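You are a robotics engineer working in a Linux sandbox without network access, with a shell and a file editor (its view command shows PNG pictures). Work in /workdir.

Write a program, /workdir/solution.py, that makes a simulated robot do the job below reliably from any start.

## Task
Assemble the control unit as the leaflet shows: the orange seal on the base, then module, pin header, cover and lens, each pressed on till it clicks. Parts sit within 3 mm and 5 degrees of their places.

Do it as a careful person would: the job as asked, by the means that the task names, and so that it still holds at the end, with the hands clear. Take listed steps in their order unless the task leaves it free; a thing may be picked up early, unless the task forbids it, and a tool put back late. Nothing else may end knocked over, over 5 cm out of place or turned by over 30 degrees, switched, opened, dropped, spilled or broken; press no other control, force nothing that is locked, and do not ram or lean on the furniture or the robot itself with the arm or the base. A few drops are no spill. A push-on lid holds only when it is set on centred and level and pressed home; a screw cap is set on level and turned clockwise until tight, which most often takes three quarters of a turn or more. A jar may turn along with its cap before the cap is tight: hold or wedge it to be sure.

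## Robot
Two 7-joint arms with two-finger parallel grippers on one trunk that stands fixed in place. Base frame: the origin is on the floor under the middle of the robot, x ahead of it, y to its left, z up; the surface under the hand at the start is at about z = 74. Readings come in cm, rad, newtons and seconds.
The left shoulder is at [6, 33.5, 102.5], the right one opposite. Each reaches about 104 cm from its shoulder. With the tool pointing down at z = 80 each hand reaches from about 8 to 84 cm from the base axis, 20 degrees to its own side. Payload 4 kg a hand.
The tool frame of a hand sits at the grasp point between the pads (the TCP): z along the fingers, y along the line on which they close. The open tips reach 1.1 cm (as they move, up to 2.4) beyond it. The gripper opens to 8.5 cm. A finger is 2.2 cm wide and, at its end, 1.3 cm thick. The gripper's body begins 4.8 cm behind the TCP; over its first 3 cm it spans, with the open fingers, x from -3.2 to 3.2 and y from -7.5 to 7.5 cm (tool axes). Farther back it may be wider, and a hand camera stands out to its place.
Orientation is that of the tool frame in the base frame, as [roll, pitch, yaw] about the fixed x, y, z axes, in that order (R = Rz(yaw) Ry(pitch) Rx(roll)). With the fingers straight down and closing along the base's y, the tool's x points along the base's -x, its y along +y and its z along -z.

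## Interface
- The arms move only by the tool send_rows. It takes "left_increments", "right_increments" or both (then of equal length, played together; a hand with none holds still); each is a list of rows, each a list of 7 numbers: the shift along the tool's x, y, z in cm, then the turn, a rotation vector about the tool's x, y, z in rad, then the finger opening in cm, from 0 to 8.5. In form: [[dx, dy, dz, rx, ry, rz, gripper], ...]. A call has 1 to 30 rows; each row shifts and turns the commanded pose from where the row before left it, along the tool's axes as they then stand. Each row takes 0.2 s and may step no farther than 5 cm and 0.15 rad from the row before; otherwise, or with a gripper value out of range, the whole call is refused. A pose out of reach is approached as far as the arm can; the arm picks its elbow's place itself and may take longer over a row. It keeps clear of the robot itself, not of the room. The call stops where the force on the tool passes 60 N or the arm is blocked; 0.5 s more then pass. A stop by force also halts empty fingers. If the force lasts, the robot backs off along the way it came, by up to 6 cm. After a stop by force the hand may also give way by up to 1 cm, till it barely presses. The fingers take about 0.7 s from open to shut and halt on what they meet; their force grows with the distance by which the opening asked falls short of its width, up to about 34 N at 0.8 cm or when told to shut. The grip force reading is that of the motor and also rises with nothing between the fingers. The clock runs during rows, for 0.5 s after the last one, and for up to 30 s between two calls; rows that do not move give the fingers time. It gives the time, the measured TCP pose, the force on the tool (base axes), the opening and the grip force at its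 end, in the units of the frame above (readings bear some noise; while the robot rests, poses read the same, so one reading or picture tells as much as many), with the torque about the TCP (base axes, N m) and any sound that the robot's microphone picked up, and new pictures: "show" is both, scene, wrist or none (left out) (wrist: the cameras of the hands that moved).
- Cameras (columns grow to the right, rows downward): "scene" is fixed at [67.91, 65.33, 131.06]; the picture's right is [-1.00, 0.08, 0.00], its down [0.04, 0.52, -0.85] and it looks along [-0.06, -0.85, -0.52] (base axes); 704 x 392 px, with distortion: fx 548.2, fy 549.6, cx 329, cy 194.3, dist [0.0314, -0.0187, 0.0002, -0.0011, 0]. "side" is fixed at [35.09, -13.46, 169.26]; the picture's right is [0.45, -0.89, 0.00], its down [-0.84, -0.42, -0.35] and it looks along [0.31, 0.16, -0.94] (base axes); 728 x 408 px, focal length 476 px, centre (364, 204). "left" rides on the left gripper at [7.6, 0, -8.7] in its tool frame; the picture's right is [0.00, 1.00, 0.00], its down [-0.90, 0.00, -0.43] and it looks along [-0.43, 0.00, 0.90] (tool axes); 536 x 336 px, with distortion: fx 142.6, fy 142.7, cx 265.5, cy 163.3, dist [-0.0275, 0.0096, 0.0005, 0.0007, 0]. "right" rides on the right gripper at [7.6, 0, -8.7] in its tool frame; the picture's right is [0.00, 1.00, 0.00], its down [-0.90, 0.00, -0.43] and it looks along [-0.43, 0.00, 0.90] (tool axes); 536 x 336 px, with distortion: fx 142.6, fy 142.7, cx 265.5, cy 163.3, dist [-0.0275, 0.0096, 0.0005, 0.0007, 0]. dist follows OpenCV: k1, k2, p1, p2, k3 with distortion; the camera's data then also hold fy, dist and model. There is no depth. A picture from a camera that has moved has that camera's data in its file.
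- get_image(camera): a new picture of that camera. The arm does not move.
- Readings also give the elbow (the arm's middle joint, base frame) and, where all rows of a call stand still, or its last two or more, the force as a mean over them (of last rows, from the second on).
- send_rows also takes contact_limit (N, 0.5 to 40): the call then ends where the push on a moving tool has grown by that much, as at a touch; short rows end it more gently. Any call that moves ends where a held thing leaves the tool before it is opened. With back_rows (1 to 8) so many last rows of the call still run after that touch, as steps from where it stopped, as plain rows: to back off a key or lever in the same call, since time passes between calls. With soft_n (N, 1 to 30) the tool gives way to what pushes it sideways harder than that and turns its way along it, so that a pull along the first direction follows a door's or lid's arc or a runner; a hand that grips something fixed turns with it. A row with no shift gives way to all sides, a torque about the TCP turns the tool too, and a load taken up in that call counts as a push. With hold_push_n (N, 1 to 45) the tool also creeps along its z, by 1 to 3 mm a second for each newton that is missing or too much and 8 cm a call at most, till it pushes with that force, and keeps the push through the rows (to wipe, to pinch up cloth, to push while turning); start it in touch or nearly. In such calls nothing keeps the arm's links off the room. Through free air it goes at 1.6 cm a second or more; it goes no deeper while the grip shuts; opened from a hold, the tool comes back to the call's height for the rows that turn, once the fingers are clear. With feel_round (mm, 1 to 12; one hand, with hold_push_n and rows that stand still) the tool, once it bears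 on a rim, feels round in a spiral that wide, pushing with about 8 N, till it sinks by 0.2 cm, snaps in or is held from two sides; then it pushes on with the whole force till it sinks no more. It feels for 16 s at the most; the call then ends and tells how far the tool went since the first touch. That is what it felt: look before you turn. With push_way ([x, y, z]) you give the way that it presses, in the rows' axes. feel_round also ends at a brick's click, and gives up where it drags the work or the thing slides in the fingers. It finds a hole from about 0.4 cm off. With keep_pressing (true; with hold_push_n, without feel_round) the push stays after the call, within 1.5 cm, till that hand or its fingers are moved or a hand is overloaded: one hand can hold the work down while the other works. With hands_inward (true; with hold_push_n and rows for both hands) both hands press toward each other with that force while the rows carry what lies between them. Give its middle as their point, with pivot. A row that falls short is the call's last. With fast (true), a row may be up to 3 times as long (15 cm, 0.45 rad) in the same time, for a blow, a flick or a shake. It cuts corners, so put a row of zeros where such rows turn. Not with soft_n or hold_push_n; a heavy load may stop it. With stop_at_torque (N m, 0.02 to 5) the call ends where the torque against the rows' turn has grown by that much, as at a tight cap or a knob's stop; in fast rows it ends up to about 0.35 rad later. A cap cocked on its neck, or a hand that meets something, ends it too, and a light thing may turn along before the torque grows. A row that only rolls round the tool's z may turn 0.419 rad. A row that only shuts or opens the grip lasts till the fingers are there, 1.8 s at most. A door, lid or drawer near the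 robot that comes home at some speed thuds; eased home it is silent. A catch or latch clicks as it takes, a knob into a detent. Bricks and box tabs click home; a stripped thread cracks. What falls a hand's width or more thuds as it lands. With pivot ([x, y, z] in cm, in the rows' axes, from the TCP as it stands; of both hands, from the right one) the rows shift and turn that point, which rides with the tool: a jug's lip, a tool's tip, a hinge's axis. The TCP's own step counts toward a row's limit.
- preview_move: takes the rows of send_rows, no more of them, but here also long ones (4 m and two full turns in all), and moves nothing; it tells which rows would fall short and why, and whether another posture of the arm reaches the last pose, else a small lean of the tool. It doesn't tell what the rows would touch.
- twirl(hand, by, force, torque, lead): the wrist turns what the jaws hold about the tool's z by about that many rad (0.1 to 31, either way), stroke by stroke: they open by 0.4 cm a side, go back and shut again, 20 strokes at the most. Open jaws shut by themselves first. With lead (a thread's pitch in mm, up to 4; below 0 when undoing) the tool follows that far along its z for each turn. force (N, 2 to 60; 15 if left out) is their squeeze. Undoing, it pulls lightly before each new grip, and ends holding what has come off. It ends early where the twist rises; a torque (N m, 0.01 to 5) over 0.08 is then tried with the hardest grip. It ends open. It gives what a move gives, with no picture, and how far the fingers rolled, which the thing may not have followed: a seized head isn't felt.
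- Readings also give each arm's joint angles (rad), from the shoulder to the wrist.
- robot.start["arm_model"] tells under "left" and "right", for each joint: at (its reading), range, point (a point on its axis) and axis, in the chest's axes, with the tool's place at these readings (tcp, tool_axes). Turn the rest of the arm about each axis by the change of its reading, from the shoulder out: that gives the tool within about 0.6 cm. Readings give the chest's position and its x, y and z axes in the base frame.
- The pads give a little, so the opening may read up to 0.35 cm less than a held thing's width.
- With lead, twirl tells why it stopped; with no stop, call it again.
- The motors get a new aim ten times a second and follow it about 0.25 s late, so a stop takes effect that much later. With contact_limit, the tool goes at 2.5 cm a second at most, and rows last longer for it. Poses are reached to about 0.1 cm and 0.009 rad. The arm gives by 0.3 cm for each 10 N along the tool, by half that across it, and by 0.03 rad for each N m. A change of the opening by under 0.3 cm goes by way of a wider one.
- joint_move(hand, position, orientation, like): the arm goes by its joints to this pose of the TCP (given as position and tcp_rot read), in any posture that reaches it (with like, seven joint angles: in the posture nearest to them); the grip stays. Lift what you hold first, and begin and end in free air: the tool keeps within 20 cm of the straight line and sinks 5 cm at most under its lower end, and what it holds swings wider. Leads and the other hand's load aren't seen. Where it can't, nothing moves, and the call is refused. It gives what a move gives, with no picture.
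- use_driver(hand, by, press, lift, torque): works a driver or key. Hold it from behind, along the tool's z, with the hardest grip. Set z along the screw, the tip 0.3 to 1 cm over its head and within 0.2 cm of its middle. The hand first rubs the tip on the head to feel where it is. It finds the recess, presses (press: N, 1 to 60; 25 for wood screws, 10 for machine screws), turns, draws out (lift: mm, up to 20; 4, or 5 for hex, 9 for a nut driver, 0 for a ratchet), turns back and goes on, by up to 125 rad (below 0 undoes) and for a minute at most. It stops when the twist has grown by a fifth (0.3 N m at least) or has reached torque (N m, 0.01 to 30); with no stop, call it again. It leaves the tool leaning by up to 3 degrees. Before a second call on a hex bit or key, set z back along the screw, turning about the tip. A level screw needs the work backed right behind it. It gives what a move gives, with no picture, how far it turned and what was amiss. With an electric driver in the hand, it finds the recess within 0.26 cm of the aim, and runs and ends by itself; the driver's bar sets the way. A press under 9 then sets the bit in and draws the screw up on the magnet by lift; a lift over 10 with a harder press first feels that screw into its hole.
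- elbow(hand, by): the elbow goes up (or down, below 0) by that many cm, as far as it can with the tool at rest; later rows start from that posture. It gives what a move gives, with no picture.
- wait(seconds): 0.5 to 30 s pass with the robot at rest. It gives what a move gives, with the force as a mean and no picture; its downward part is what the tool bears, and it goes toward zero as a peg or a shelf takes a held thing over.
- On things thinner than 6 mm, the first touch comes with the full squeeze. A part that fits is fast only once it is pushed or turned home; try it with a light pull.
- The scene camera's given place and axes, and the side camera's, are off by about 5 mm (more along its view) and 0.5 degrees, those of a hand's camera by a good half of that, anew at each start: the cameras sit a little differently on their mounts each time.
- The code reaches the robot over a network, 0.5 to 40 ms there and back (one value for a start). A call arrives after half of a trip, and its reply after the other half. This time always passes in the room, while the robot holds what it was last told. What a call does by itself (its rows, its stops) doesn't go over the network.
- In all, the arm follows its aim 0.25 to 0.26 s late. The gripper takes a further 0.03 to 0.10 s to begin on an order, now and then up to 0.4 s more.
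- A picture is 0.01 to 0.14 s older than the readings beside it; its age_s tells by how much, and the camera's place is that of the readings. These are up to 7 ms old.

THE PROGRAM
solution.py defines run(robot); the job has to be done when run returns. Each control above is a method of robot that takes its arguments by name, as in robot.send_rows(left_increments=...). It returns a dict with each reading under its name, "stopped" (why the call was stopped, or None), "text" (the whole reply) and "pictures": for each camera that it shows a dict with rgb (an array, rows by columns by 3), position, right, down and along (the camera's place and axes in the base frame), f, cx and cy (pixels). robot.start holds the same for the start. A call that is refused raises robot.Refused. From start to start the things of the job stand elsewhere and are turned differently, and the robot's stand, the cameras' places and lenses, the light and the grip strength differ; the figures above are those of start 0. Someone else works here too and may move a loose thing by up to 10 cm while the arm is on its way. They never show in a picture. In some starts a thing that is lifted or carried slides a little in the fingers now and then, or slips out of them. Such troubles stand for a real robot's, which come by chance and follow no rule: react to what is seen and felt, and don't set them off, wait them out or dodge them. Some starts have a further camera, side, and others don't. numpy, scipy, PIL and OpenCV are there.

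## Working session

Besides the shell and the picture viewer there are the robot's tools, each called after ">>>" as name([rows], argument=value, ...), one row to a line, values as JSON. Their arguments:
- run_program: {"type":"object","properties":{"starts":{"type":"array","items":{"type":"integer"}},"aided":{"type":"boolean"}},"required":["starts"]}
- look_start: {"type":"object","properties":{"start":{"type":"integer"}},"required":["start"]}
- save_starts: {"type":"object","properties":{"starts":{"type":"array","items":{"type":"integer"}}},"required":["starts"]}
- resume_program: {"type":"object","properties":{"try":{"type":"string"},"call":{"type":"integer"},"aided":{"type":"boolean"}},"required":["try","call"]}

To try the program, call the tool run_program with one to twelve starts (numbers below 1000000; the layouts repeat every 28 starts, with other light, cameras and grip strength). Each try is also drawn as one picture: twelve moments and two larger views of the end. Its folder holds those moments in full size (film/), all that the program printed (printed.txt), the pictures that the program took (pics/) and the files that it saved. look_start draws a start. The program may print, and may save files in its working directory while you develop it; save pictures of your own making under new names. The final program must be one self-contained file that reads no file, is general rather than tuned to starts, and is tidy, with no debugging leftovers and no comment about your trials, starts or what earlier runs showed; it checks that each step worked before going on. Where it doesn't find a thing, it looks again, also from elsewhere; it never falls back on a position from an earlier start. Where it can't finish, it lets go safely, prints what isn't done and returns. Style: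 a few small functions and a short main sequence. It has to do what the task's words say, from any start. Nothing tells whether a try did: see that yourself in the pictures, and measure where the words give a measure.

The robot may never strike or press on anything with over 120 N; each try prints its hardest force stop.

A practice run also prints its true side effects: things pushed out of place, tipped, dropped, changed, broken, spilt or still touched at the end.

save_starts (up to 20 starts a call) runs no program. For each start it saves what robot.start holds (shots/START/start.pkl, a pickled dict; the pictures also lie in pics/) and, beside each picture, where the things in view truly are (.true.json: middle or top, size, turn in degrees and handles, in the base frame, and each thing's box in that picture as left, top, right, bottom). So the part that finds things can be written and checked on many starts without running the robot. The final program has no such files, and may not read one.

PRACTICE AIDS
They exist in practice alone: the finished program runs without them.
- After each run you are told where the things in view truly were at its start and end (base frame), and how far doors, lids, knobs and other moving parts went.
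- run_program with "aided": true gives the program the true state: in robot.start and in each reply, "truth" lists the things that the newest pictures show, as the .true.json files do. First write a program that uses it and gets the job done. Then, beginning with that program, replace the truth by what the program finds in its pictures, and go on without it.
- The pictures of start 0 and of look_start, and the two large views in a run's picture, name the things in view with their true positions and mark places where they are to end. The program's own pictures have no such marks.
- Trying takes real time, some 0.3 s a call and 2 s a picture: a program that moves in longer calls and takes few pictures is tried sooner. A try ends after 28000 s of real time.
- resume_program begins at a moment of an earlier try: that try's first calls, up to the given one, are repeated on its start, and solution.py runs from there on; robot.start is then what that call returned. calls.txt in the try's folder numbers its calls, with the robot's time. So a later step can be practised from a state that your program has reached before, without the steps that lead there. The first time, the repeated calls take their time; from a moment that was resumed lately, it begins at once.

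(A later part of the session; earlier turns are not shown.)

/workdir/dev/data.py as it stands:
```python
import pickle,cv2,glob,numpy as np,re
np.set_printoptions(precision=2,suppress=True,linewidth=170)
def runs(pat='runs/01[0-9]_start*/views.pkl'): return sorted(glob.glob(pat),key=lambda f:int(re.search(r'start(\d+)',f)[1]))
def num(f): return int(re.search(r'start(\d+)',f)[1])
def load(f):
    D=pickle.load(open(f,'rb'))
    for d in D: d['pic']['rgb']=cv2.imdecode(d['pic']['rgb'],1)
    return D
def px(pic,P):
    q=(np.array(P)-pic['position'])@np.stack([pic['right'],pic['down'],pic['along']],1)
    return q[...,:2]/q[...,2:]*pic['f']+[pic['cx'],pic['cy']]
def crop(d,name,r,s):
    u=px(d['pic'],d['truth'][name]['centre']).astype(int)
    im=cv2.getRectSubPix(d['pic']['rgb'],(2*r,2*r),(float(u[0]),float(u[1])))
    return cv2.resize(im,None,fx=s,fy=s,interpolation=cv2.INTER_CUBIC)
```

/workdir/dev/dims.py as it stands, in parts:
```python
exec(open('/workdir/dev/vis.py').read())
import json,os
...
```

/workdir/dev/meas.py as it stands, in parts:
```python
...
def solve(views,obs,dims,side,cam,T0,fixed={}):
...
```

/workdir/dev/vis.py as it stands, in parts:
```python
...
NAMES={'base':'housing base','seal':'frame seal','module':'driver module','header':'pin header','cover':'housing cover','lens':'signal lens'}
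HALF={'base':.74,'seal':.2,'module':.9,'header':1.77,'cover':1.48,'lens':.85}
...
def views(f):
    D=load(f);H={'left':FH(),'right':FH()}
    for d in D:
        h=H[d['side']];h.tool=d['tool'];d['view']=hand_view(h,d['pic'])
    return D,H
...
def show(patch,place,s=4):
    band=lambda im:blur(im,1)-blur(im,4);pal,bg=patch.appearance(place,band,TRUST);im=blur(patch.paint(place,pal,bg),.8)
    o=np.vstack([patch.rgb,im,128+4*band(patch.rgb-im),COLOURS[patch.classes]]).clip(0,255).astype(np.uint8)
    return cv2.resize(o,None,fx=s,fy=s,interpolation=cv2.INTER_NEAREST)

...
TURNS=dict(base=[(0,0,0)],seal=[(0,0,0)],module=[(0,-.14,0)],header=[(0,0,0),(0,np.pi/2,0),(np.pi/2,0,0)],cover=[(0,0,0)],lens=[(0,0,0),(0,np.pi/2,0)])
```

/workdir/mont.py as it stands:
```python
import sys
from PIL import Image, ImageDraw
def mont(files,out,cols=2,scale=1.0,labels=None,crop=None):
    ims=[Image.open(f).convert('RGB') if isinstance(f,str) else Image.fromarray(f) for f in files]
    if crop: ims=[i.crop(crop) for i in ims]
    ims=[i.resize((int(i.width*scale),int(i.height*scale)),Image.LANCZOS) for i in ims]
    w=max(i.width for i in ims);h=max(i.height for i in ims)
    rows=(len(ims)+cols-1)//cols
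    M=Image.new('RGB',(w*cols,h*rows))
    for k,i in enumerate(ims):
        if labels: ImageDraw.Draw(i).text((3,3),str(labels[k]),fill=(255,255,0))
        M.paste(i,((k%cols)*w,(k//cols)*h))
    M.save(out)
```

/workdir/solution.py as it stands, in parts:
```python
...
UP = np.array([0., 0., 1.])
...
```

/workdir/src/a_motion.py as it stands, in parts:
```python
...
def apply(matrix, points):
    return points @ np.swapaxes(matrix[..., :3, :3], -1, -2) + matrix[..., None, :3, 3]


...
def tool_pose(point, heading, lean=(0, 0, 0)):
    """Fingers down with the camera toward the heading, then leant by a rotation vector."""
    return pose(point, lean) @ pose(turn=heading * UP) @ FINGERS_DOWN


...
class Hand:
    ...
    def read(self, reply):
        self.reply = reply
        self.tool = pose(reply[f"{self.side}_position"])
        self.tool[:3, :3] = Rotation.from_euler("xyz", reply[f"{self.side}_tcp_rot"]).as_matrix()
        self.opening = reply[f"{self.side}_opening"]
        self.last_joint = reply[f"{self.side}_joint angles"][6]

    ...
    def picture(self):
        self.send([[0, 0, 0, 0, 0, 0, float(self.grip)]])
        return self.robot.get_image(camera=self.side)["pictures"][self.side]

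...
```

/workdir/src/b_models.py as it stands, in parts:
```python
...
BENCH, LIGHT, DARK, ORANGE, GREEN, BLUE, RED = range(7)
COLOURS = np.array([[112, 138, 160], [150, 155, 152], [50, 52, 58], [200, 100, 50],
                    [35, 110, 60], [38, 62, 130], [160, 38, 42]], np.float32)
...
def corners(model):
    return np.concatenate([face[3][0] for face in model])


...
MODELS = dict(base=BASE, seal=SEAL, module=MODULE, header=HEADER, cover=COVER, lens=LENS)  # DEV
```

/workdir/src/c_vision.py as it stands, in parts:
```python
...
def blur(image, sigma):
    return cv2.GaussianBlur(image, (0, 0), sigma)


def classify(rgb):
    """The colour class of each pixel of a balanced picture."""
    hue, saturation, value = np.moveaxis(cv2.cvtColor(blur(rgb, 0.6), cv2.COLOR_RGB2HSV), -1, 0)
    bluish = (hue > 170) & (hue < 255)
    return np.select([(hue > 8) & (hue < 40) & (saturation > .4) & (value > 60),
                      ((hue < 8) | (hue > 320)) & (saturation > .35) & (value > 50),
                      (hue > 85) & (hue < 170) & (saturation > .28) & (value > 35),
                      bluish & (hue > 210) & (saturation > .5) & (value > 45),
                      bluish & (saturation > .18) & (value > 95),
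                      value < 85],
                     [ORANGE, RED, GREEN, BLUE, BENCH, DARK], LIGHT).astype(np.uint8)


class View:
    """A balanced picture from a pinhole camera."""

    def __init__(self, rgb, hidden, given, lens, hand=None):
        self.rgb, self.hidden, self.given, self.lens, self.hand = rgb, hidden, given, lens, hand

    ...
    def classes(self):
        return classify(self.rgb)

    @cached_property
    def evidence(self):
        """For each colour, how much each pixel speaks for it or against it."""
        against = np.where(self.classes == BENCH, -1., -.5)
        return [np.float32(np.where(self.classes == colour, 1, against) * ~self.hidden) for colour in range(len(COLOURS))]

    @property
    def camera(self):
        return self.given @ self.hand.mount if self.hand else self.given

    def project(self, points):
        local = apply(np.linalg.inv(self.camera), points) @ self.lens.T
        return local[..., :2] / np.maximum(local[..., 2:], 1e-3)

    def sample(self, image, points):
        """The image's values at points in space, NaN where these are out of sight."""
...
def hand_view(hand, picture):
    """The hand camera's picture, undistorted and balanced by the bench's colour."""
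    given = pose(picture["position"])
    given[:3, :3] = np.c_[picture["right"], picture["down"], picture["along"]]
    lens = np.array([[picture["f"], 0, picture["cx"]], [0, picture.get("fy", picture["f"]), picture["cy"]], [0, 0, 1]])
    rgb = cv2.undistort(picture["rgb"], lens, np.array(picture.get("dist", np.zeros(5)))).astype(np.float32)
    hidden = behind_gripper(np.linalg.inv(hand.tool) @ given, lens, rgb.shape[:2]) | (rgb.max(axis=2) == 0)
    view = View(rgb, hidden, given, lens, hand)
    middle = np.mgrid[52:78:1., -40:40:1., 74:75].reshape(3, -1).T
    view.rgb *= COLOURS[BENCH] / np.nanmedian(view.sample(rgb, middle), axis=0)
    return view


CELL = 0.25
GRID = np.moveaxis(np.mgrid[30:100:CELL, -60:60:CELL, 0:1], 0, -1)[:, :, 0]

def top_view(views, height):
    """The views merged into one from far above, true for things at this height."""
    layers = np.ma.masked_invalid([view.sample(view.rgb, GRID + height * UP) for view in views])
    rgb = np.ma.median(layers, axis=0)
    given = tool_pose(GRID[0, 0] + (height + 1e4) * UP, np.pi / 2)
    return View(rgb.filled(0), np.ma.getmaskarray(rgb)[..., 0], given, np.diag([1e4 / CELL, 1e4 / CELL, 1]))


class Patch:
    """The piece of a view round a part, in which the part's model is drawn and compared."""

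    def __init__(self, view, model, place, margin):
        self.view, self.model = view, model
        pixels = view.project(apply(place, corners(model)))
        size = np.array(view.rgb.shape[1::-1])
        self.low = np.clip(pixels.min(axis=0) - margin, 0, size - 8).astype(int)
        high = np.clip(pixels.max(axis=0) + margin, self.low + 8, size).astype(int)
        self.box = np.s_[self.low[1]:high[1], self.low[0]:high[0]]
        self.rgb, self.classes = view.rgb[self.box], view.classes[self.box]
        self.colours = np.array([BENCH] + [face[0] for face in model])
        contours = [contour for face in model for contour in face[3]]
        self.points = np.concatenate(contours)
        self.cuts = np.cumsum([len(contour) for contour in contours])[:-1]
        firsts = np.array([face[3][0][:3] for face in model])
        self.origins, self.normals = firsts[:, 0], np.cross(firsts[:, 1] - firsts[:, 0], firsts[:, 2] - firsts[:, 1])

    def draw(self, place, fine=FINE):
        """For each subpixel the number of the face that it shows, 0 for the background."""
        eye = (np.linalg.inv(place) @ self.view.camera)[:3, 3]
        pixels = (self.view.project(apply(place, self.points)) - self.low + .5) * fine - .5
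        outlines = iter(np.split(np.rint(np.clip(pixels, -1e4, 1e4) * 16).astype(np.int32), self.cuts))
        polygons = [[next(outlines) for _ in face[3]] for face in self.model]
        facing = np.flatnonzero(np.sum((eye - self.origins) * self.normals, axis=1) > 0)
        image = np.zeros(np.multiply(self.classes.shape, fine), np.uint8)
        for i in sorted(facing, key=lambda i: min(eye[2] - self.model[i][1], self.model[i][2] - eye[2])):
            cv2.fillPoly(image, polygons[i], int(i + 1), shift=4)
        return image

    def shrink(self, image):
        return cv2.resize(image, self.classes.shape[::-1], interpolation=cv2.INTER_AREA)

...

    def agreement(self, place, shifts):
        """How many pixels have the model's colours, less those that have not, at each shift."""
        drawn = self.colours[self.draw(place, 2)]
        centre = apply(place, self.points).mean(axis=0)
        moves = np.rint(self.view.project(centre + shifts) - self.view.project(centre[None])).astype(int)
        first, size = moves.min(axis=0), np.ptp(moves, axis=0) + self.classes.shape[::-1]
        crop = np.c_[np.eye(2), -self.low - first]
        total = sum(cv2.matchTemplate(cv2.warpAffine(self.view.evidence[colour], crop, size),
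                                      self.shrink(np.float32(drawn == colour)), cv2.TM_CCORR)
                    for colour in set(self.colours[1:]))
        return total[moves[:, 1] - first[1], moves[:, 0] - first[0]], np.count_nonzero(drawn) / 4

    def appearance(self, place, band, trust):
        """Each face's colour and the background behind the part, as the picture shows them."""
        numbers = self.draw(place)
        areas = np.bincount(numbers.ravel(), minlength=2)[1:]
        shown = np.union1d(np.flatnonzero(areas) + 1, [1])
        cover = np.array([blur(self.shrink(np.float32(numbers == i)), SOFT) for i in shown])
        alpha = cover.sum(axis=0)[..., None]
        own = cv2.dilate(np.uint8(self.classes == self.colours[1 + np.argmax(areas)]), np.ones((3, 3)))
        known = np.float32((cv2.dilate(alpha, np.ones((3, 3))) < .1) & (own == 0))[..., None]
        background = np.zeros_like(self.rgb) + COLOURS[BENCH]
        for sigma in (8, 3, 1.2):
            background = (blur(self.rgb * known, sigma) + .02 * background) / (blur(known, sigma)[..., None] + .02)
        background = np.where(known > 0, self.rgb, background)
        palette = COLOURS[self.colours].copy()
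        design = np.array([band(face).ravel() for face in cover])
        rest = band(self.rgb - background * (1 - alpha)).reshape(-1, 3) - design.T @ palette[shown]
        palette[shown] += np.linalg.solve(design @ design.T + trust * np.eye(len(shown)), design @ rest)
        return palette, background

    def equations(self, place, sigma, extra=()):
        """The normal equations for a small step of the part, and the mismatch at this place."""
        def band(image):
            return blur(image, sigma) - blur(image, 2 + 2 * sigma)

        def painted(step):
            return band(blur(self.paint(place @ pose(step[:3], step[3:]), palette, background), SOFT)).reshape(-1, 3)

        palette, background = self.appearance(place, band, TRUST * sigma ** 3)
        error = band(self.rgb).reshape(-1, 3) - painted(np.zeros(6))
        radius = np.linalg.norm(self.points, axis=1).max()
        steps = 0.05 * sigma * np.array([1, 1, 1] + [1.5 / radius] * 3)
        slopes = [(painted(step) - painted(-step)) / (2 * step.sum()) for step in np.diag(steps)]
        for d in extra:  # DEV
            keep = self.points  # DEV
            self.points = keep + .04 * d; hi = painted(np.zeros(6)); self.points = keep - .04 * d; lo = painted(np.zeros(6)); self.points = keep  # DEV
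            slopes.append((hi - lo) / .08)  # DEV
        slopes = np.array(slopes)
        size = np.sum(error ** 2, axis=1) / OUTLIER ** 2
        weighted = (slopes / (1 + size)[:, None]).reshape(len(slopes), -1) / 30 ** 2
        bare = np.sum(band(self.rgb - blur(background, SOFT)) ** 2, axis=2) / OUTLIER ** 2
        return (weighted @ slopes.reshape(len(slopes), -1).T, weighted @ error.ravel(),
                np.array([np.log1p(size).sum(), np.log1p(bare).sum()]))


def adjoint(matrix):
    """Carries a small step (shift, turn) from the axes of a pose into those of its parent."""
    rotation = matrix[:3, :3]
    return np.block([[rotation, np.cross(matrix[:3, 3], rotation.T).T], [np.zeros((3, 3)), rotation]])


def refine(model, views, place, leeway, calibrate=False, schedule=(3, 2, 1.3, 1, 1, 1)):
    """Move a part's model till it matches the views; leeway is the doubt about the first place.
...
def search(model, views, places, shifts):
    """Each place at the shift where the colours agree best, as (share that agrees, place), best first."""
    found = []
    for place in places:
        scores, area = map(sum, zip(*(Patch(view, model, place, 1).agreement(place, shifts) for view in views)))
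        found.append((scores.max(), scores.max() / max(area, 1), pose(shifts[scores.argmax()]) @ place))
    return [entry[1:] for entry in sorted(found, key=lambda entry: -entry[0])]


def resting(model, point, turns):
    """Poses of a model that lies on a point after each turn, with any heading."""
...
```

View /tmp/a.png

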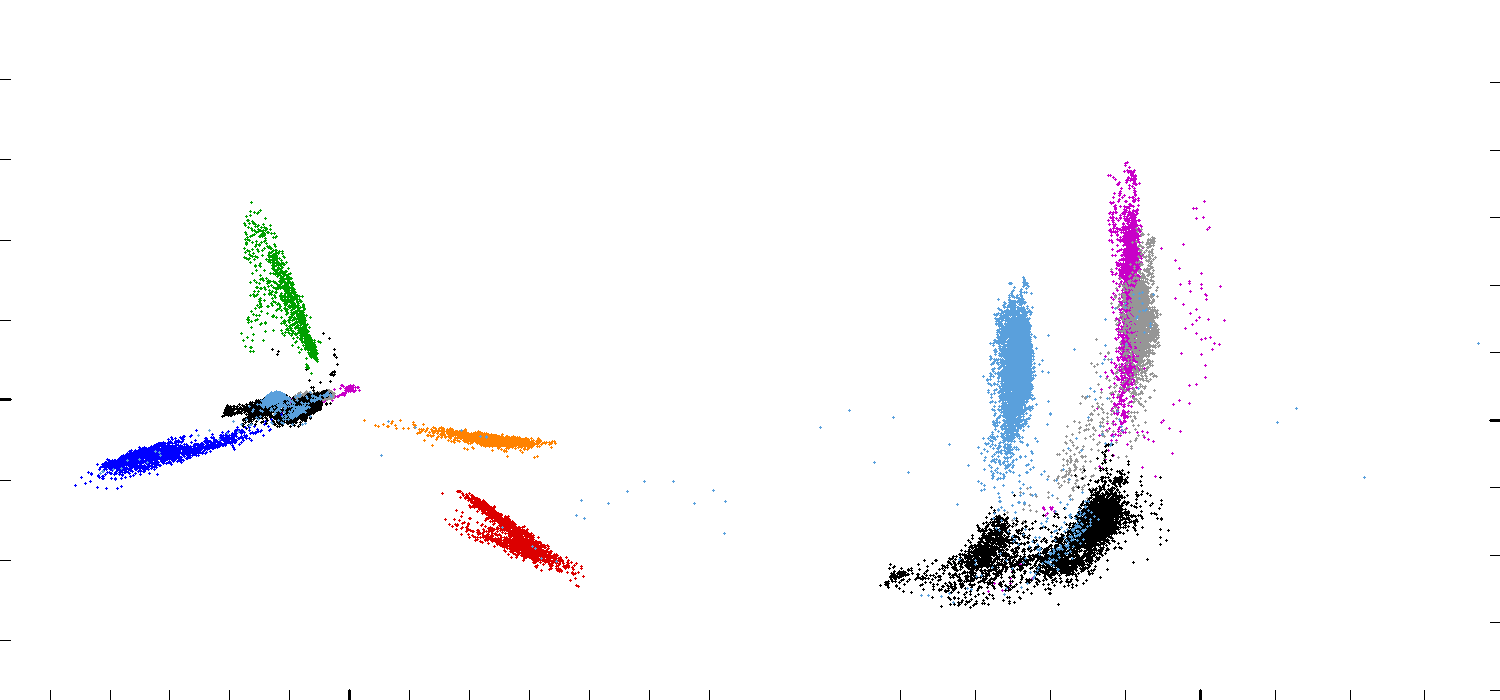

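```bash
cd /workdir && python - <<'EOF'
s=open('src/b_models.py').read()
a=s.index('COLOURS =');b=s.index('def box')
s=s[:a]+'''COLOURS = np.array([[112, 138, 160], [135, 145, 152], [50, 56, 65], [160, 90, 58],
                    [45, 100, 70], [39, 59, 110], [125, 45, 52]], np.float32)


'''+s[b:]
open('src/b_models.py','w').write(s)
s=open('src/c_vision.py').read()
a=s.index('def classify');b=s.index('    @property')
s=s[:a]+'''def classify(rgb):
    """The colour class of each pixel of a balanced picture."""
    red, green, blue = np.moveaxis(blur(rgb, 0.6), -1, 0)
    total = red + green + blue + 1
    warmth, tint = (red - blue) / total, (green - (red + blue) / 2) / total
    return np.select([total < 90, tint > .035, (warmth > -.03) & (tint < -.28 * (warmth + .12) - .005), warmth > .02,
                      (warmth < -.17) & (tint < -.03), total < 240, warmth < -.09],
                     [DARK, GREEN, RED, ORANGE, BLUE, DARK, BENCH], LIGHT)


class View:
    """A pinhole camera with, for each colour, how much each pixel speaks for it (1) or against it (-1)."""

    def __init__(self, given, lens, hand=None):
        self.given, self.lens, self.hand = given, lens, hand
        self.rgb = self.hidden = self.evidence = None

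'''+s[b:]
s=s.replace('''    view = View(rgb, hidden, given, lens, hand)
''','''    view = View(given, lens, hand)
    view.hidden = hidden
''').replace('''    view.rgb *= COLOURS[BENCH] / np.nanmedian(view.sample(rgb, middle), axis=0)
''','''    view.rgb = rgb * COLOURS[BENCH] / np.nanmedian(view.sample(rgb, middle), axis=0)
    view.classes = classify(view.rgb)
    view.evidence = np.float32([np.where(view.classes == colour, 1, -1) * ~hidden for colour in range(len(COLOURS))])
''')
a=s.index('def top_view');b=s.index('class Patch')
s=s[:a]+'''def top_view(views, height):
    """The views merged into one from far above, true for things at this height."""
    layers = np.array([view.sample(view.classes, GRID + height * UP) for view in views])
    seen = np.maximum(np.isfinite(layers).sum(axis=0), 1)
    top = View(tool_pose(GRID[0, 0] + (height + 1e4) * UP, np.pi / 2), np.diag([1e4 / CELL, 1e4 / CELL, 1]))
    top.evidence = np.float32([2 * (layers == colour).sum(axis=0) / seen - 1 for colour in range(len(COLOURS))])
    return top


def distance_to(mask):
    return ndimage.distance_transform_edt(~mask) * CELL


def beyond_bench(bare):
    """Where the bench ends or the leaflet stands, from the cells in which bare bench was seen."""
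    labels, _ = ndimage.label(distance_to(bare) > 1)
    rim = np.r_[labels[0], labels[-1], labels[:, 0], labels[:, -1]]
    return distance_to(np.isin(labels, rim) & (distance_to(bare) > 3.5)) < 4.5


'''+s[b:]
s=s.replace("size = np.array(view.rgb.shape[1::-1])","size = np.array(view.evidence.shape[:0:-1])")
s=s.replace('''        self.rgb, self.classes = view.rgb[self.box], view.classes[self.box]
''','''        self.shape = tuple(high - self.low)[::-1]
''').replace("self.classes.shape","self.shape")
a=s.index('    def agreement');b=s.index('    def appearance')
s=s[:a]+'''    def agreement(self, place, shifts):
        """How well the picture's colours agree with the model's at each shift, and the best there could be."""
        drawn = self.colours[self.draw(place, 2)]
        wanted = {colour: self.shrink(np.float32(drawn == colour)) for colour in set(self.colours[1:])}
        inside = sum(wanted.values())
        wanted[max(wanted, key=lambda colour: wanted[colour].sum())] -= .3 * (cv2.dilate(inside, np.ones((7, 7))) - inside)
        centre = apply(place, self.points).mean(axis=0)
        moves = np.rint(self.view.project(centre + shifts) - self.view.project(centre[None])).astype(int)
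        first, size = moves.min(axis=0), np.ptp(moves, axis=0) + self.shape[::-1]
        crop = np.c_[np.eye(2), -self.low - first]
        total = sum(cv2.matchTemplate(cv2.warpAffine(self.view.evidence[colour], crop, size), template, cv2.TM_CCORR)
                    for colour, template in wanted.items())
        return total[moves[:, 1] - first[1], moves[:, 0] - first[0]], np.abs(list(wanted.values())).sum()

'''+s[b:]
s=s.replace("Patch(view, model, place, 1)","Patch(view, model, place, 4)")
s=s.replace("        numbers = self.draw(place)\n        areas","        numbers, rgb = self.draw(place), self.view.rgb[self.box]\n        areas").replace("self.classes == self.colours","self.view.classes[self.box] == self.colours")
a=s.index('    def appearance');b=s.index('    def equations');c=s.index('def adjoint')
s=s[:a]+s[a:b].replace('self.rgb','rgb')+s[b:c].replace('self.rgb','self.view.rgb[self.box]')+s[c:]
open('src/c_vision.py','w').write(s)
s=open('dev/vis.py').read()
s=s.replace("patch.rgb","patch.view.rgb[patch.box]").replace("patch.classes","patch.view.classes[patch.box]")
open('dev/vis.py','w').write(s)
EOF
cat > /tmp/t.py <<'EOF'
exec(open('/workdir/dev/vis.py').read())
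ims=[]
for f in runs()[int(sys.argv[1])::2]:
  D,H=views(f);S=[d for d in D if d['tag']=='survey'];vs=[d['view'] for d in S];tr=S[-1]['truth']
  t0=time.time();tv=top_view(vs,74);t1=time.time()-t0
  area=~beyond_bench(tv.evidence[BENCH]>-.5)
  if num(f) in (0,2,12,24,9,23): ims+=[(np.einsum('cij,ck->ijk',tv.evidence/2+.5,COLOURS*1.3)*(.6+.4*area[...,None])).clip(0,255).astype(np.uint8)]
  row=[]
  for n,m in MODELS.items():
    t0=time.time();tv=top_view(vs,74+dict(base=1,seal=.4,module=1.3,header=1.8,cover=2.6,lens=1)[n])
    c=np.array([65,0,74.]);sh=(GRID[area]-c*[1,1,0])
    r=search(m,[tv],resting(m,c,TURNS[n][:1]),sh);sc,P=r[0]
    e=np.linalg.norm(apply(P,corners(m)).mean(0)[:2]-tr[NAMES[n]]['centre'][:2])
    far=np.linalg.norm(GRID[area][:,:2]-tr[NAMES[n]]['centre'][:2],axis=1)>(7 if n in('base','seal','cover') else 4)
    row.append('%s %.1f %.2f/%.2f'%(n[:3],e,sc,search(m,[tv],resting(m,c,TURNS[n][:1]),sh[far])[0][0]))
  print(num(f),' | '.join(row),'%.1f'%(time.time()-t0))
pickle.dump(ims,open('/tmp/ims%s.pkl'%sys.argv[1],'wb'))
EOF
export OMP_NUM_THREADS=1 OPENBLAS_NUM_THREADS=1; python /tmp/t.py 0 >/tmp/o1 & python /tmp/t.py 1 >/tmp/o2; wait; cat /tmp/o1 /tmp/o2; python -c "
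import pickle
from mont import mont
mont(sum([pickle.load(open('/tmp/ims%d.pkl'%i,'rb')) for i in (0,1)],[]),'/tmp/a.png',3,1)"
```

```text
0 bas 0.2 0.47/0.21 | sea 0.3 0.63/0.14 | mod 0.7 0.38/0.22 | hea 0.3 0.53/0.03 | cov 1.2 0.77/0.54 | len 0.4 0.77/0.11 1.5
2 bas 0.4 0.35/0.16 | sea 0.4 0.39/0.05 | mod 0.9 0.27/-0.13 | hea 0.2 0.63/0.07 | cov 1.2 0.76/0.61 | len 0.4 0.78/0.25 1.6
4 bas 0.1 0.51/0.05 | sea 0.0 0.67/0.14 | mod 0.4 0.32/-0.13 | hea 0.2 0.56/-0.08 | cov 1.3 0.78/0.41 | len 0.2 0.67/0.11 0.9
8 bas 0.2 0.47/0.10 | sea 0.1 0.47/0.10 | mod 0.5 0.32/0.03 | hea 0.2 0.57/-0.08 | cov 1.0 0.72/0.63 | len 0.4 0.66/0.16 1.1
12 bas 0.3 0.44/-0.03 | sea 0.3 0.49/0.11 | mod 0.6 0.38/-0.12 | hea 0.3 0.77/-0.08 | cov 1.0 0.72/0.39 | len 0.2 0.74/0.11 1.0
15 bas 0.1 0.42/0.11 | sea 0.4 0.60/0.12 | mod 0.5 0.31/-0.07 | hea 0.2 0.67/-0.08 | cov 1.1 0.81/0.66 | len 0.2 0.87/0.11 1.0
23 bas 0.5 0.45/0.04 | sea 0.5 0.57/0.11 | mod 0.4 0.33/-0.07 | hea 0.9 0.46/-0.08 | cov 0.9 0.80/0.60 | len 0.3 0.76/0.11 1.0
1 bas 0.1 0.39/0.12 | sea 0.3 0.37/0.05 | mod 0.4 0.36/-0.07 | hea 0.3 0.80/0.02 | cov 1.4 0.77/0.66 | len 0.3 0.78/0.16 1.4
3 bas 0.4 0.54/0.09 | sea 0.2 0.50/0.15 | mod 0.2 0.27/0.26 | hea 0.3 0.57/0.00 | cov 0.7 0.71/0.59 | len 0.5 0.63/0.11 1.0
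5 bas 0.3 0.54/0.04 | sea 0.1 0.47/0.16 | mod 0.1 0.36/-0.13 | hea 1.1 0.71/0.16 | cov 0.7 0.82/0.37 | len 0.1 0.76/0.18 1.0
9 bas 0.2 0.46/-0.00 | sea 0.2 0.53/0.07 | mod 0.9 0.33/-0.14 | hea 0.3 0.72/-0.08 | cov 1.2 0.78/0.59 | len 0.4 0.81/0.11 1.0
13 bas 0.4 0.40/0.12 | sea 0.1 0.53/0.06 | mod 0.7 0.27/0.22 | hea 0.3 0.63/0.17 | cov 1.4 0.69/0.49 | len 0.3 0.69/0.12 1.4
19 bas 0.4 0.39/0.11 | sea 0.3 0.61/0.10 | mod 0.2 0.26/-0.07 | hea 0.8 0.61/-0.06 | cov 0.7 0.79/0.65 | len 0.8 0.65/0.16 0.9
24 bas 0.4 0.39/0.08 | sea 0.3 0.58/0.12 | mod 0.3 0.42/-0.06 | hea 0.4 0.62/-0.08 | cov 1.0 0.79/0.55 | len 0.1 0.78/0.11 1.2
```

View /tmp/a.png

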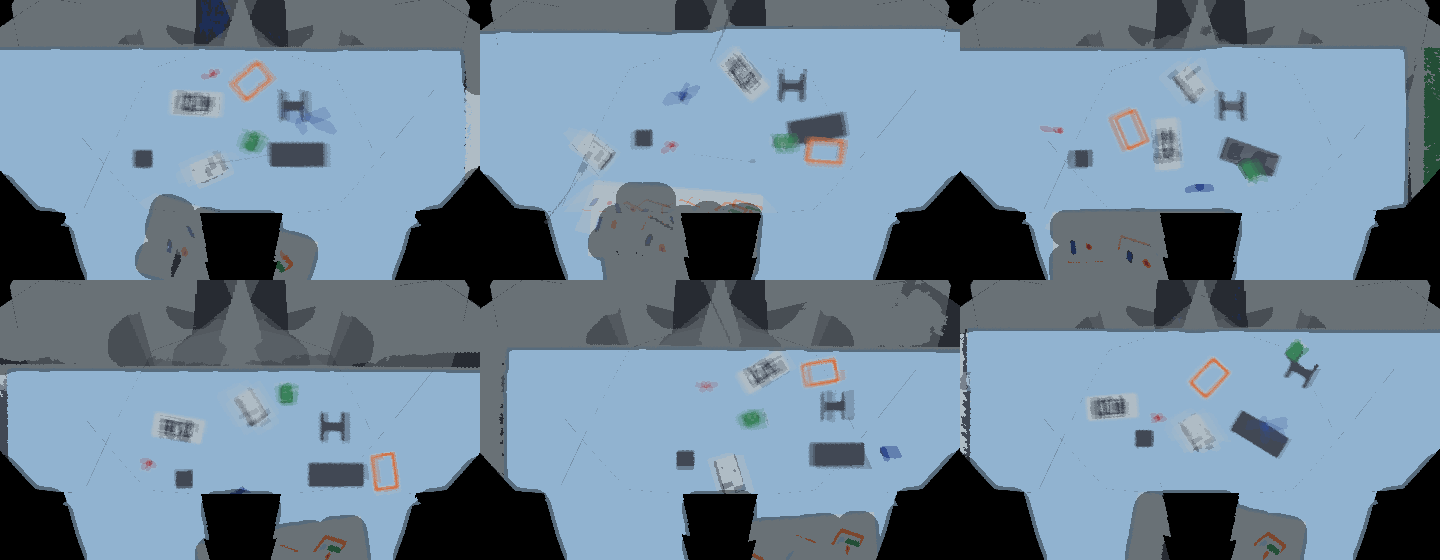

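```bash
cd /workdir && cat > /tmp/t.py <<'EOF'
exec(open('/workdir/dev/vis.py').read())
M=pickle.load(open('/tmp/mounts.pkl','rb'))
SH=np.mgrid[-3:3.01:.15,-3:3.01:.15,0:1.6:.5].reshape(3,-1).T
rng=np.random.default_rng(0)
for f in runs()[int(sys.argv[1])::2]:
  D,H=views(f)
  for n,m in MODELS.items():
    for side in H:
        if (f,side) not in M or (n=='base' and side=='right'): continue
        H[side].mount=M[f,side]
        ds=[d for d in D if d['tag']==NAMES[n] and d['side']==side]
        if not ds: continue
        t=ds[-1]['truth'][NAMES[n]];ds=[d for d in ds if d['truth'][NAMES[n]]['centre']==t['centre']][-2:]
        if len(ds)<2 or np.linalg.norm(ds[0]['tool'][:2,3]-t['centre'][:2])>5: continue
        vs=[d['view'] for d in ds];t0=time.time()
        c=np.r_[t['centre'][:2]+rng.uniform(-1.5,1.5,2),74]
        r=search(m,vs,resting(m,c,TURNS[n]),SH);t1=time.time()-t0
        out=[]
        for sc,P in r[:4]:
            tl=.3 if n in('seal','module') or abs(P[2,2])<.5 else .02
            Q,cost=refine(m,vs,P,[1,1,1,tl,tl,.3],schedule=(2,1.3,1,1))
            out.append((cost[1]-cost[0],1-cost[0]/cost[1],sc,Q))
        def desc(o):
            Q=o[3];ce=apply(Q,np.array([[0,0,HALF[n]]]))[0];yaw=np.degrees(np.arctan2(Q[1,0],Q[0,0]))-t['yaw'];per=dict(seal=180,header=180,lens=1e-3).get(n,360)
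            return (ce-t['centre'])*10,(yaw+per/2)%per-per/2,np.degrees(np.arccos(Q[2,2]))-t['tilt']
        b=max(out,key=lambda o:o[0]);e,y,tl=desc(b)
        bad=np.abs(e).max()>1.7 or abs(y)>2 or abs(tl)>2.5
        alt=[o for o in out if abs(desc(o)[1])>20 or abs(desc(o)[2])>30]
        print(n,num(f),'BAD' if bad else '',e.round(1),'%.1f %.1f (t%d) good %.2f share %.2f'%(y,tl,t['tilt'],b[1],b[2]),'alt %.2f %.2f'%(max(o[0] for o in alt)/b[0],max(o[2] for o in alt)) if alt else '','%.1fs %.1fs'%(t1,time.time()-t0))
EOF
export OMP_NUM_THREADS=1 OPENBLAS_NUM_THREADS=1; python /tmp/t.py 0 >/tmp/o1 & python /tmp/t.py 1 >/tmp/o2; wait; cat /tmp/o1 /tmp/o2 | sort | sed 's/  */ /g'
```

```text
base 0 [-0.7 -0.2 0.2] -0.2 0.3 (t0) good 0.79 share 0.68 alt 0.72 0.56 0.4s 3.8s
base 1 [-0.2 1. 0. ] -0.2 0.2 (t0) good 0.82 share 0.52 alt 0.69 0.42 0.4s 3.4s
base 12 [-0.5 -0.1 0.3] -0.5 0.1 (t0) good 0.76 share 0.65 alt 0.65 0.53 0.4s 3.4s
base 15 [0.3 0.2 0.1] 0.4 0.1 (t0) good 0.82 share 0.76 alt 0.68 0.64 0.5s 2.6s
base 2 [0.7 0.3 0.1] -0.2 0.4 (t0) good 0.78 share 0.68 alt 0.69 0.57 0.4s 3.1s
base 23 [0.3 0.4 0.2] -0.2 0.3 (t0) good 0.84 share 0.60 alt 0.73 0.46 0.5s 3.7s
base 24 [ 0.5 -0. 0.4] 0.4 0.9 (t0) good 0.86 share 0.59 alt 0.72 0.47 0.3s 3.0s
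base 4 [-0.3 -0.7 0.1] 0.3 0.7 (t0) good 0.83 share 0.74 alt 0.67 0.59 0.4s 3.5s
base 5 [-0.9 0.1 -0.1] -0.1 0.3 (t0) good 0.68 share 0.64 alt 0.69 0.51 0.4s 3.7s
base 8 [ 0.1 -1.2 0.1] 0.3 0.6 (t0) good 0.87 share 0.59 alt 0.69 0.46 0.4s 4.2s
base 9 [0.6 0.8 0. ] 0.6 0.6 (t0) good 0.70 share 0.69 alt 0.67 0.54 0.4s 4.1s
cover 0 [-0.7 0.3 -0.1] 0.5 0.3 (t0) good 0.80 share 0.76 alt 0.40 0.52 0.4s 2.9s
cover 1 [ 0. 0.7 -0.4] 0.4 0.5 (t0) good 0.70 share 0.75 alt 0.28 0.53 0.3s 2.2s
cover 12 [-0.5 1. 0.1] -0.7 0.2 (t0) good 0.78 share 0.72 alt 0.52 0.52 0.3s 2.3s
cover 13 [-0.4 -0.6 -0.4] 0.4 0.5 (t0) good 0.84 share 0.74 alt 0.52 0.48 0.3s 3.1s
cover 15 [ 0.1 0.1 -0.5] 0.2 0.1 (t0) good 0.83 share 0.80 alt 0.51 0.55 0.3s 2.5s
cover 2 [ 0.3 -0.9 -0.4] 0.1 1.2 (t0) good 0.81 share 0.66 alt 0.27 0.47 0.4s 2.8s
cover 23 [ 0.2 -0. -0. ] -0.3 0.3 (t0) good 0.84 share 0.85 alt 0.53 0.59 0.4s 2.7s
cover 4 [-0.9 0.2 0. ] 0.2 0.3 (t0) good 0.85 share 0.84 alt 0.50 0.59 0.3s 2.4s
cover 8 [-1.1 -0.4 -0. ] -0.5 0.3 (t0) good 0.78 share 0.75 alt 0.13 0.53 0.4s 2.6s
cover 9 [ 0. 0.7 -0.4] 0.1 0.4 (t0) good 0.90 share 0.88 alt 0.48 0.62 0.3s 2.3s
header 0 [-0.8 -0.7 -0.1] 0.4 0.1 (t0) good 0.82 share 0.90 alt 0.78 0.83 0.4s 1.1s
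header 1 [ 0.3 1. -0.3] -0.3 0.3 (t0) good 0.91 share 0.87 0.4s 1.1s
header 12 [-0.9 0.4 0.7] -0.9 1.2 (t0) good 0.85 share 0.79 0.4s 1.2s
header 13 BAD [ 1.2 -0.6 0.2] 65.0 0.1 (t90) good 0.86 share 0.87 alt 1.00 0.87 0.6s 1.6s
header 15 [ 0.8 0.3 -0. ] 0.5 0.1 (t0) good 0.88 share 0.85 0.4s 1.1s
header 2 [-0.2 -0.7 -0.1] -0.1 0.2 (t0) good 0.87 share 0.68 alt 0.81 0.72 0.6s 1.6s
header 23 [-0.2 0. -0.4] -0.5 0.6 (t0) good 0.92 share 0.80 0.6s 1.7s
header 24 [ 1.6 0.8 -0.7] -0.6 0.8 (t0) good 0.84 share 0.92 alt 0.91 0.86 0.4s 1.2s
header 4 [-1. -0.1 -0.4] 0.6 0.3 (t0) good 0.88 share 0.85 0.6s 1.4s
header 8 [-0.7 -0.9 -0. ] -1.0 0.2 (t0) good 0.83 share 0.80 0.5s 1.3s
header 9 [ 0.2 1.4 -0.6] -0.0 0.4 (t0) good 0.91 share 0.79 0.6s 1.4s
lens 0 BAD [-0.9 -0.7 2.6] 0.0 86.5 (t0) good 0.91 share 0.83 alt 1.00 0.84 0.4s 1.0s
lens 1 [0.5 0.5 0.7] -0.0 0.1 (t0) good 0.93 share 0.96 0.3s 0.9s
lens 12 [-0.6 0.4 0.6] 0.0 0.1 (t0) good 0.95 share 0.93 0.3s 1.0s
lens 13 [ 1.1 -0.6 0.5] -0.0 0.2 (t0) good 0.94 share 0.95 alt 0.92 0.89 0.4s 1.3s
lens 15 [ 1. -0.1 1. ] -0.0 0.1 (t0) good 0.93 share 0.96 0.3s 1.0s
lens 2 [ 0.2 -0.1 0.8] -0.0 0.1 (t0) good 0.95 share 0.95 0.4s 1.2s
lens 23 [-0.3 -0.5 0.6] 0.0 0.2 (t0) good 0.95 share 0.96 0.3s 1.1s
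lens 24 [-0. -0. 1.] -0.0 0.1 (t0) good 0.89 share 0.91 0.3s 1.0s
lens 4 BAD [-0.4 0.5 2.6] -0.0 89.4 (t0) good 0.87 share 0.86 alt 1.00 0.88 0.2s 0.9s
lens 8 [-0.8 -0.7 0.8] -0.0 0.0 (t0) good 0.95 share 0.93 0.2s 0.8s
lens 9 [ 1.2 -0.2 0.8] -0.0 0.2 (t0) good 0.92 share 0.93 0.2s 0.8s
module 0 [-1. 0.1 0.3] -0.8 -1.5 (t8) good 0.69 share 0.52 alt 0.52 0.21 0.2s 1.2s
module 1 [ 0.8 0.8 -0.1] -0.6 -0.1 (t8) good 0.76 share 0.47 0.2s 1.2s
module 12 BAD [-0.2 1.6 -2. ] -3.1 -13.8 (t22) good 0.46 share 0.42 alt 0.72 0.40 0.3s 1.3s
module 13 [ 0.7 -0.6 0.3] 0.1 -1.3 (t8) good 0.77 share 0.58 alt 0.59 0.30 0.2s 1.7s
module 15 BAD [ 0.7 0.3 -1. ] -0.5 -3.2 (t19) good 0.70 share 0.53 alt 0.15 0.24 0.2s 1.2s
module 2 [ 1. -1.3 -0.3] 0.3 -2.0 (t3) good 0.56 share 0.47 alt 0.50 0.40 0.2s 1.6s
module 23 BAD [-0. -0.5 0.6] -0.3 -2.5 (t8) good 0.74 share 0.57 alt 0.57 0.23 0.2s 1.8s
module 24 BAD [0.4 0.9 0. ] 1.0 -8.1 (t24) good 0.61 share 0.42 alt 0.70 0.29 0.2s 1.1s
module 4 BAD [ 0.3 -0.5 -0.1] 4.8 -8.1 (t12) good 0.32 share 0.33 alt 0.66 0.38 0.3s 1.7s
module 8 [ 0.1 -1.1 0.7] -0.0 -0.9 (t8) good 0.71 share 0.47 alt 0.45 0.26 0.2s 1.6s
module 9 [0.2 1.6 0.2] -0.5 -0.8 (t8) good 0.74 share 0.62 alt 0.54 0.26 0.3s 1.7s
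seal 0 [-0.9 -0.8 0.1] 0.1 0.4 (t0) good 0.92 share 0.53 0.2s 2.3s
seal 1 [ 0. 1.6 -0.2] -0.1 -1.4 (t9) good 0.81 share 0.47 0.2s 1.8s
seal 12 [-0. 0.5 0.3] 0.2 0.5 (t0) good 0.91 share 0.42 0.2s 2.0s
seal 13 [-0.6 -0.2 0. ] -0.1 0.8 (t0) good 0.93 share 0.75 0.2s 2.4s
seal 15 [ 0.8 0.1 -0.3] -0.3 0.2 (t0) good 0.94 share 0.69 alt 0.09 0.10 0.2s 1.6s
seal 2 [-0.1 -0.1 0.1] -0.1 -0.8 (t5) good 0.83 share 0.67 0.2s 2.1s
seal 23 [ 0.1 -0.5 -0. ] -0.6 0.4 (t0) good 0.93 share 0.51 0.2s 2.4s
seal 24 [ 1. 0.7 -0.1] -0.4 0.3 (t0) good 0.92 share 0.84 0.2s 1.9s
seal 4 [-0.8 -0.8 -0.2] 0.4 0.2 (t0) good 0.93 share 0.61 alt 0.11 0.15 0.3s 2.6s
seal 5 [-0.5 -0.3 0.4] -0.1 -1.2 (t8) good 0.82 share 0.48 0.2s 2.2s
seal 8 [ 0.4 -1.1 0.5] -0.0 -1.2 (t10) good 0.79 share 0.45 0.2s 2.4s
seal 9 [0.4 0.8 0.3] 0.6 0.1 (t0) good 0.94 share 0.62 0.2s 2.6s
```

```bash
cd /workdir && python - <<'EOF'
s=open('src/c_vision.py').read()
s=s.replace('''        palette[shown] += np.linalg.solve(design @ design.T + trust * np.eye(len(shown)), design @ rest)
        return palette, background
''','''        solver = np.linalg.solve(design @ design.T + trust * np.eye(len(shown)), design).astype(np.float32)
        palette[shown] += solver @ rest
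        return palette, background, lambda change: change - design.T @ (solver @ change)
''')
s=s.replace("        palette, background = self.appearance","        palette, background, not_by_colour = self.appearance")
s=s.replace("slopes = np.array(slopes)","slopes = not_by_colour(np.array(slopes))")
open('src/c_vision.py','w').write(s)
s=open('dev/vis.py').read()
s=s.replace("pal,bg=patch","pal,bg,_=patch")
open('dev/vis.py','w').write(s)
EOF
cat > /tmp/t2.py <<'EOF'
exec(open('/workdir/dev/vis.py').read())
M=pickle.load(open('/tmp/mounts.pkl','rb'))
SH=np.mgrid[-3:3.01:.15,-3:3.01:.15,0:1.6:.5].reshape(3,-1).T
n='module';m=MODELS[n];ims=[]
for f in runs():
  if num(f) not in (12,15,24,4,2,23): continue
  D,H=views(f)
  ds=[d for d in D if d['tag']==NAMES[n]];side=ds[0]['side'];H[side].mount=M[f,side]
  t=ds[-1]['truth'][NAMES[n]];vs=[d['view'] for d in ds[-2:]]
  r=search(m,vs,resting(m,np.r_[t['centre'][:2],74],TURNS[n]),SH)
  for sc,P in r[:3]:
    o=[]
    for s in (3,2,2,1.3,1.3,1,1,1,1,1):
        P,cost=refine(m,vs,P,[1,1,1,.3,.3,.3],schedule=(s,));o.append('%.0f'%np.degrees(np.arccos(P[2,2])))
    print(num(f),t['tilt'],t['yaw'],'%.2f'%sc,' '.join(o),'yaw %.0f'%np.degrees(np.arctan2(P[1,0],P[0,0])),'gain %d good %.2f'%(cost[1]-cost[0],1-cost[0]/cost[1]))
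    if sc==r[0][0]: ims+=[show(Patch(v,m,P,6),P,2.4) for v in vs]
mont(ims,'/tmp/a.png',12,1)
EOF
python /tmp/t2.py
```

```text
2 3 -89.0 0.51 4 5 5 4 5 5 5 4 4 4 yaw -89 gain 2726 good 0.66
2 3 -89.0 0.40 9 10 9 9 9 8 7 7 7 7 yaw 90 gain 1495 good 0.36
2 3 -89.0 0.38 5 4 6 5 5 5 5 4 4 4 yaw -89 gain 2670 good 0.65
4 12 -10.0 0.38 11 10 9 10 10 11 11 11 11 11 yaw 171 gain 1173 good 0.31
4 12 -10.0 0.36 2 5 7 9 12 13 14 16 17 18 yaw 176 gain 845 good 0.23
4 12 -10.0 0.34 4 3 8 9 12 12 14 14 14 14 yaw -10 gain 2504 good 0.68
12 22 32.0 0.39 13 17 20 21 22 22 22 22 22 22 yaw 32 gain 2455 good 0.76
12 22 32.0 0.37 9 8 13 14 16 17 17 19 20 21 yaw 32 gain 2080 good 0.64
12 22 32.0 0.37 12 15 16 17 17 17 17 17 18 18 yaw 119 gain 1037 good 0.29
15 19 -13.0 0.49 18 18 19 18 18 18 18 18 17 18 yaw -14 gain 2451 good 0.73
15 19 -13.0 0.39 18 19 19 18 18 18 18 18 18 18 yaw -14 gain 2438 good 0.73
15 19 -13.0 0.32 13 17 19 18 18 18 18 18 18 18 yaw -14 gain 2446 good 0.73
23 8 -178.0 0.63 3 4 5 6 6 6 6 5 5 6 yaw -178 gain 2668 good 0.78
23 8 -178.0 0.39 2 3 5 5 5 5 6 5 6 6 yaw -178 gain 2639 good 0.77
23 8 -178.0 0.33 2 4 5 5 5 5 5 5 6 6 yaw -178 gain 2656 good 0.77
24 24 134.0 0.40 15 20 23 25 27 28 28 28 28 28 yaw 133 gain 2317 good 0.83
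24 24 134.0 0.33 14 19 21 22 24 25 27 28 28 28 yaw 133 gain 2302 good 0.83
24 24 134.0 0.31 13 19 24 25 27 28 28 28 28 28 yaw 133 gain 2310 good 0.83
```

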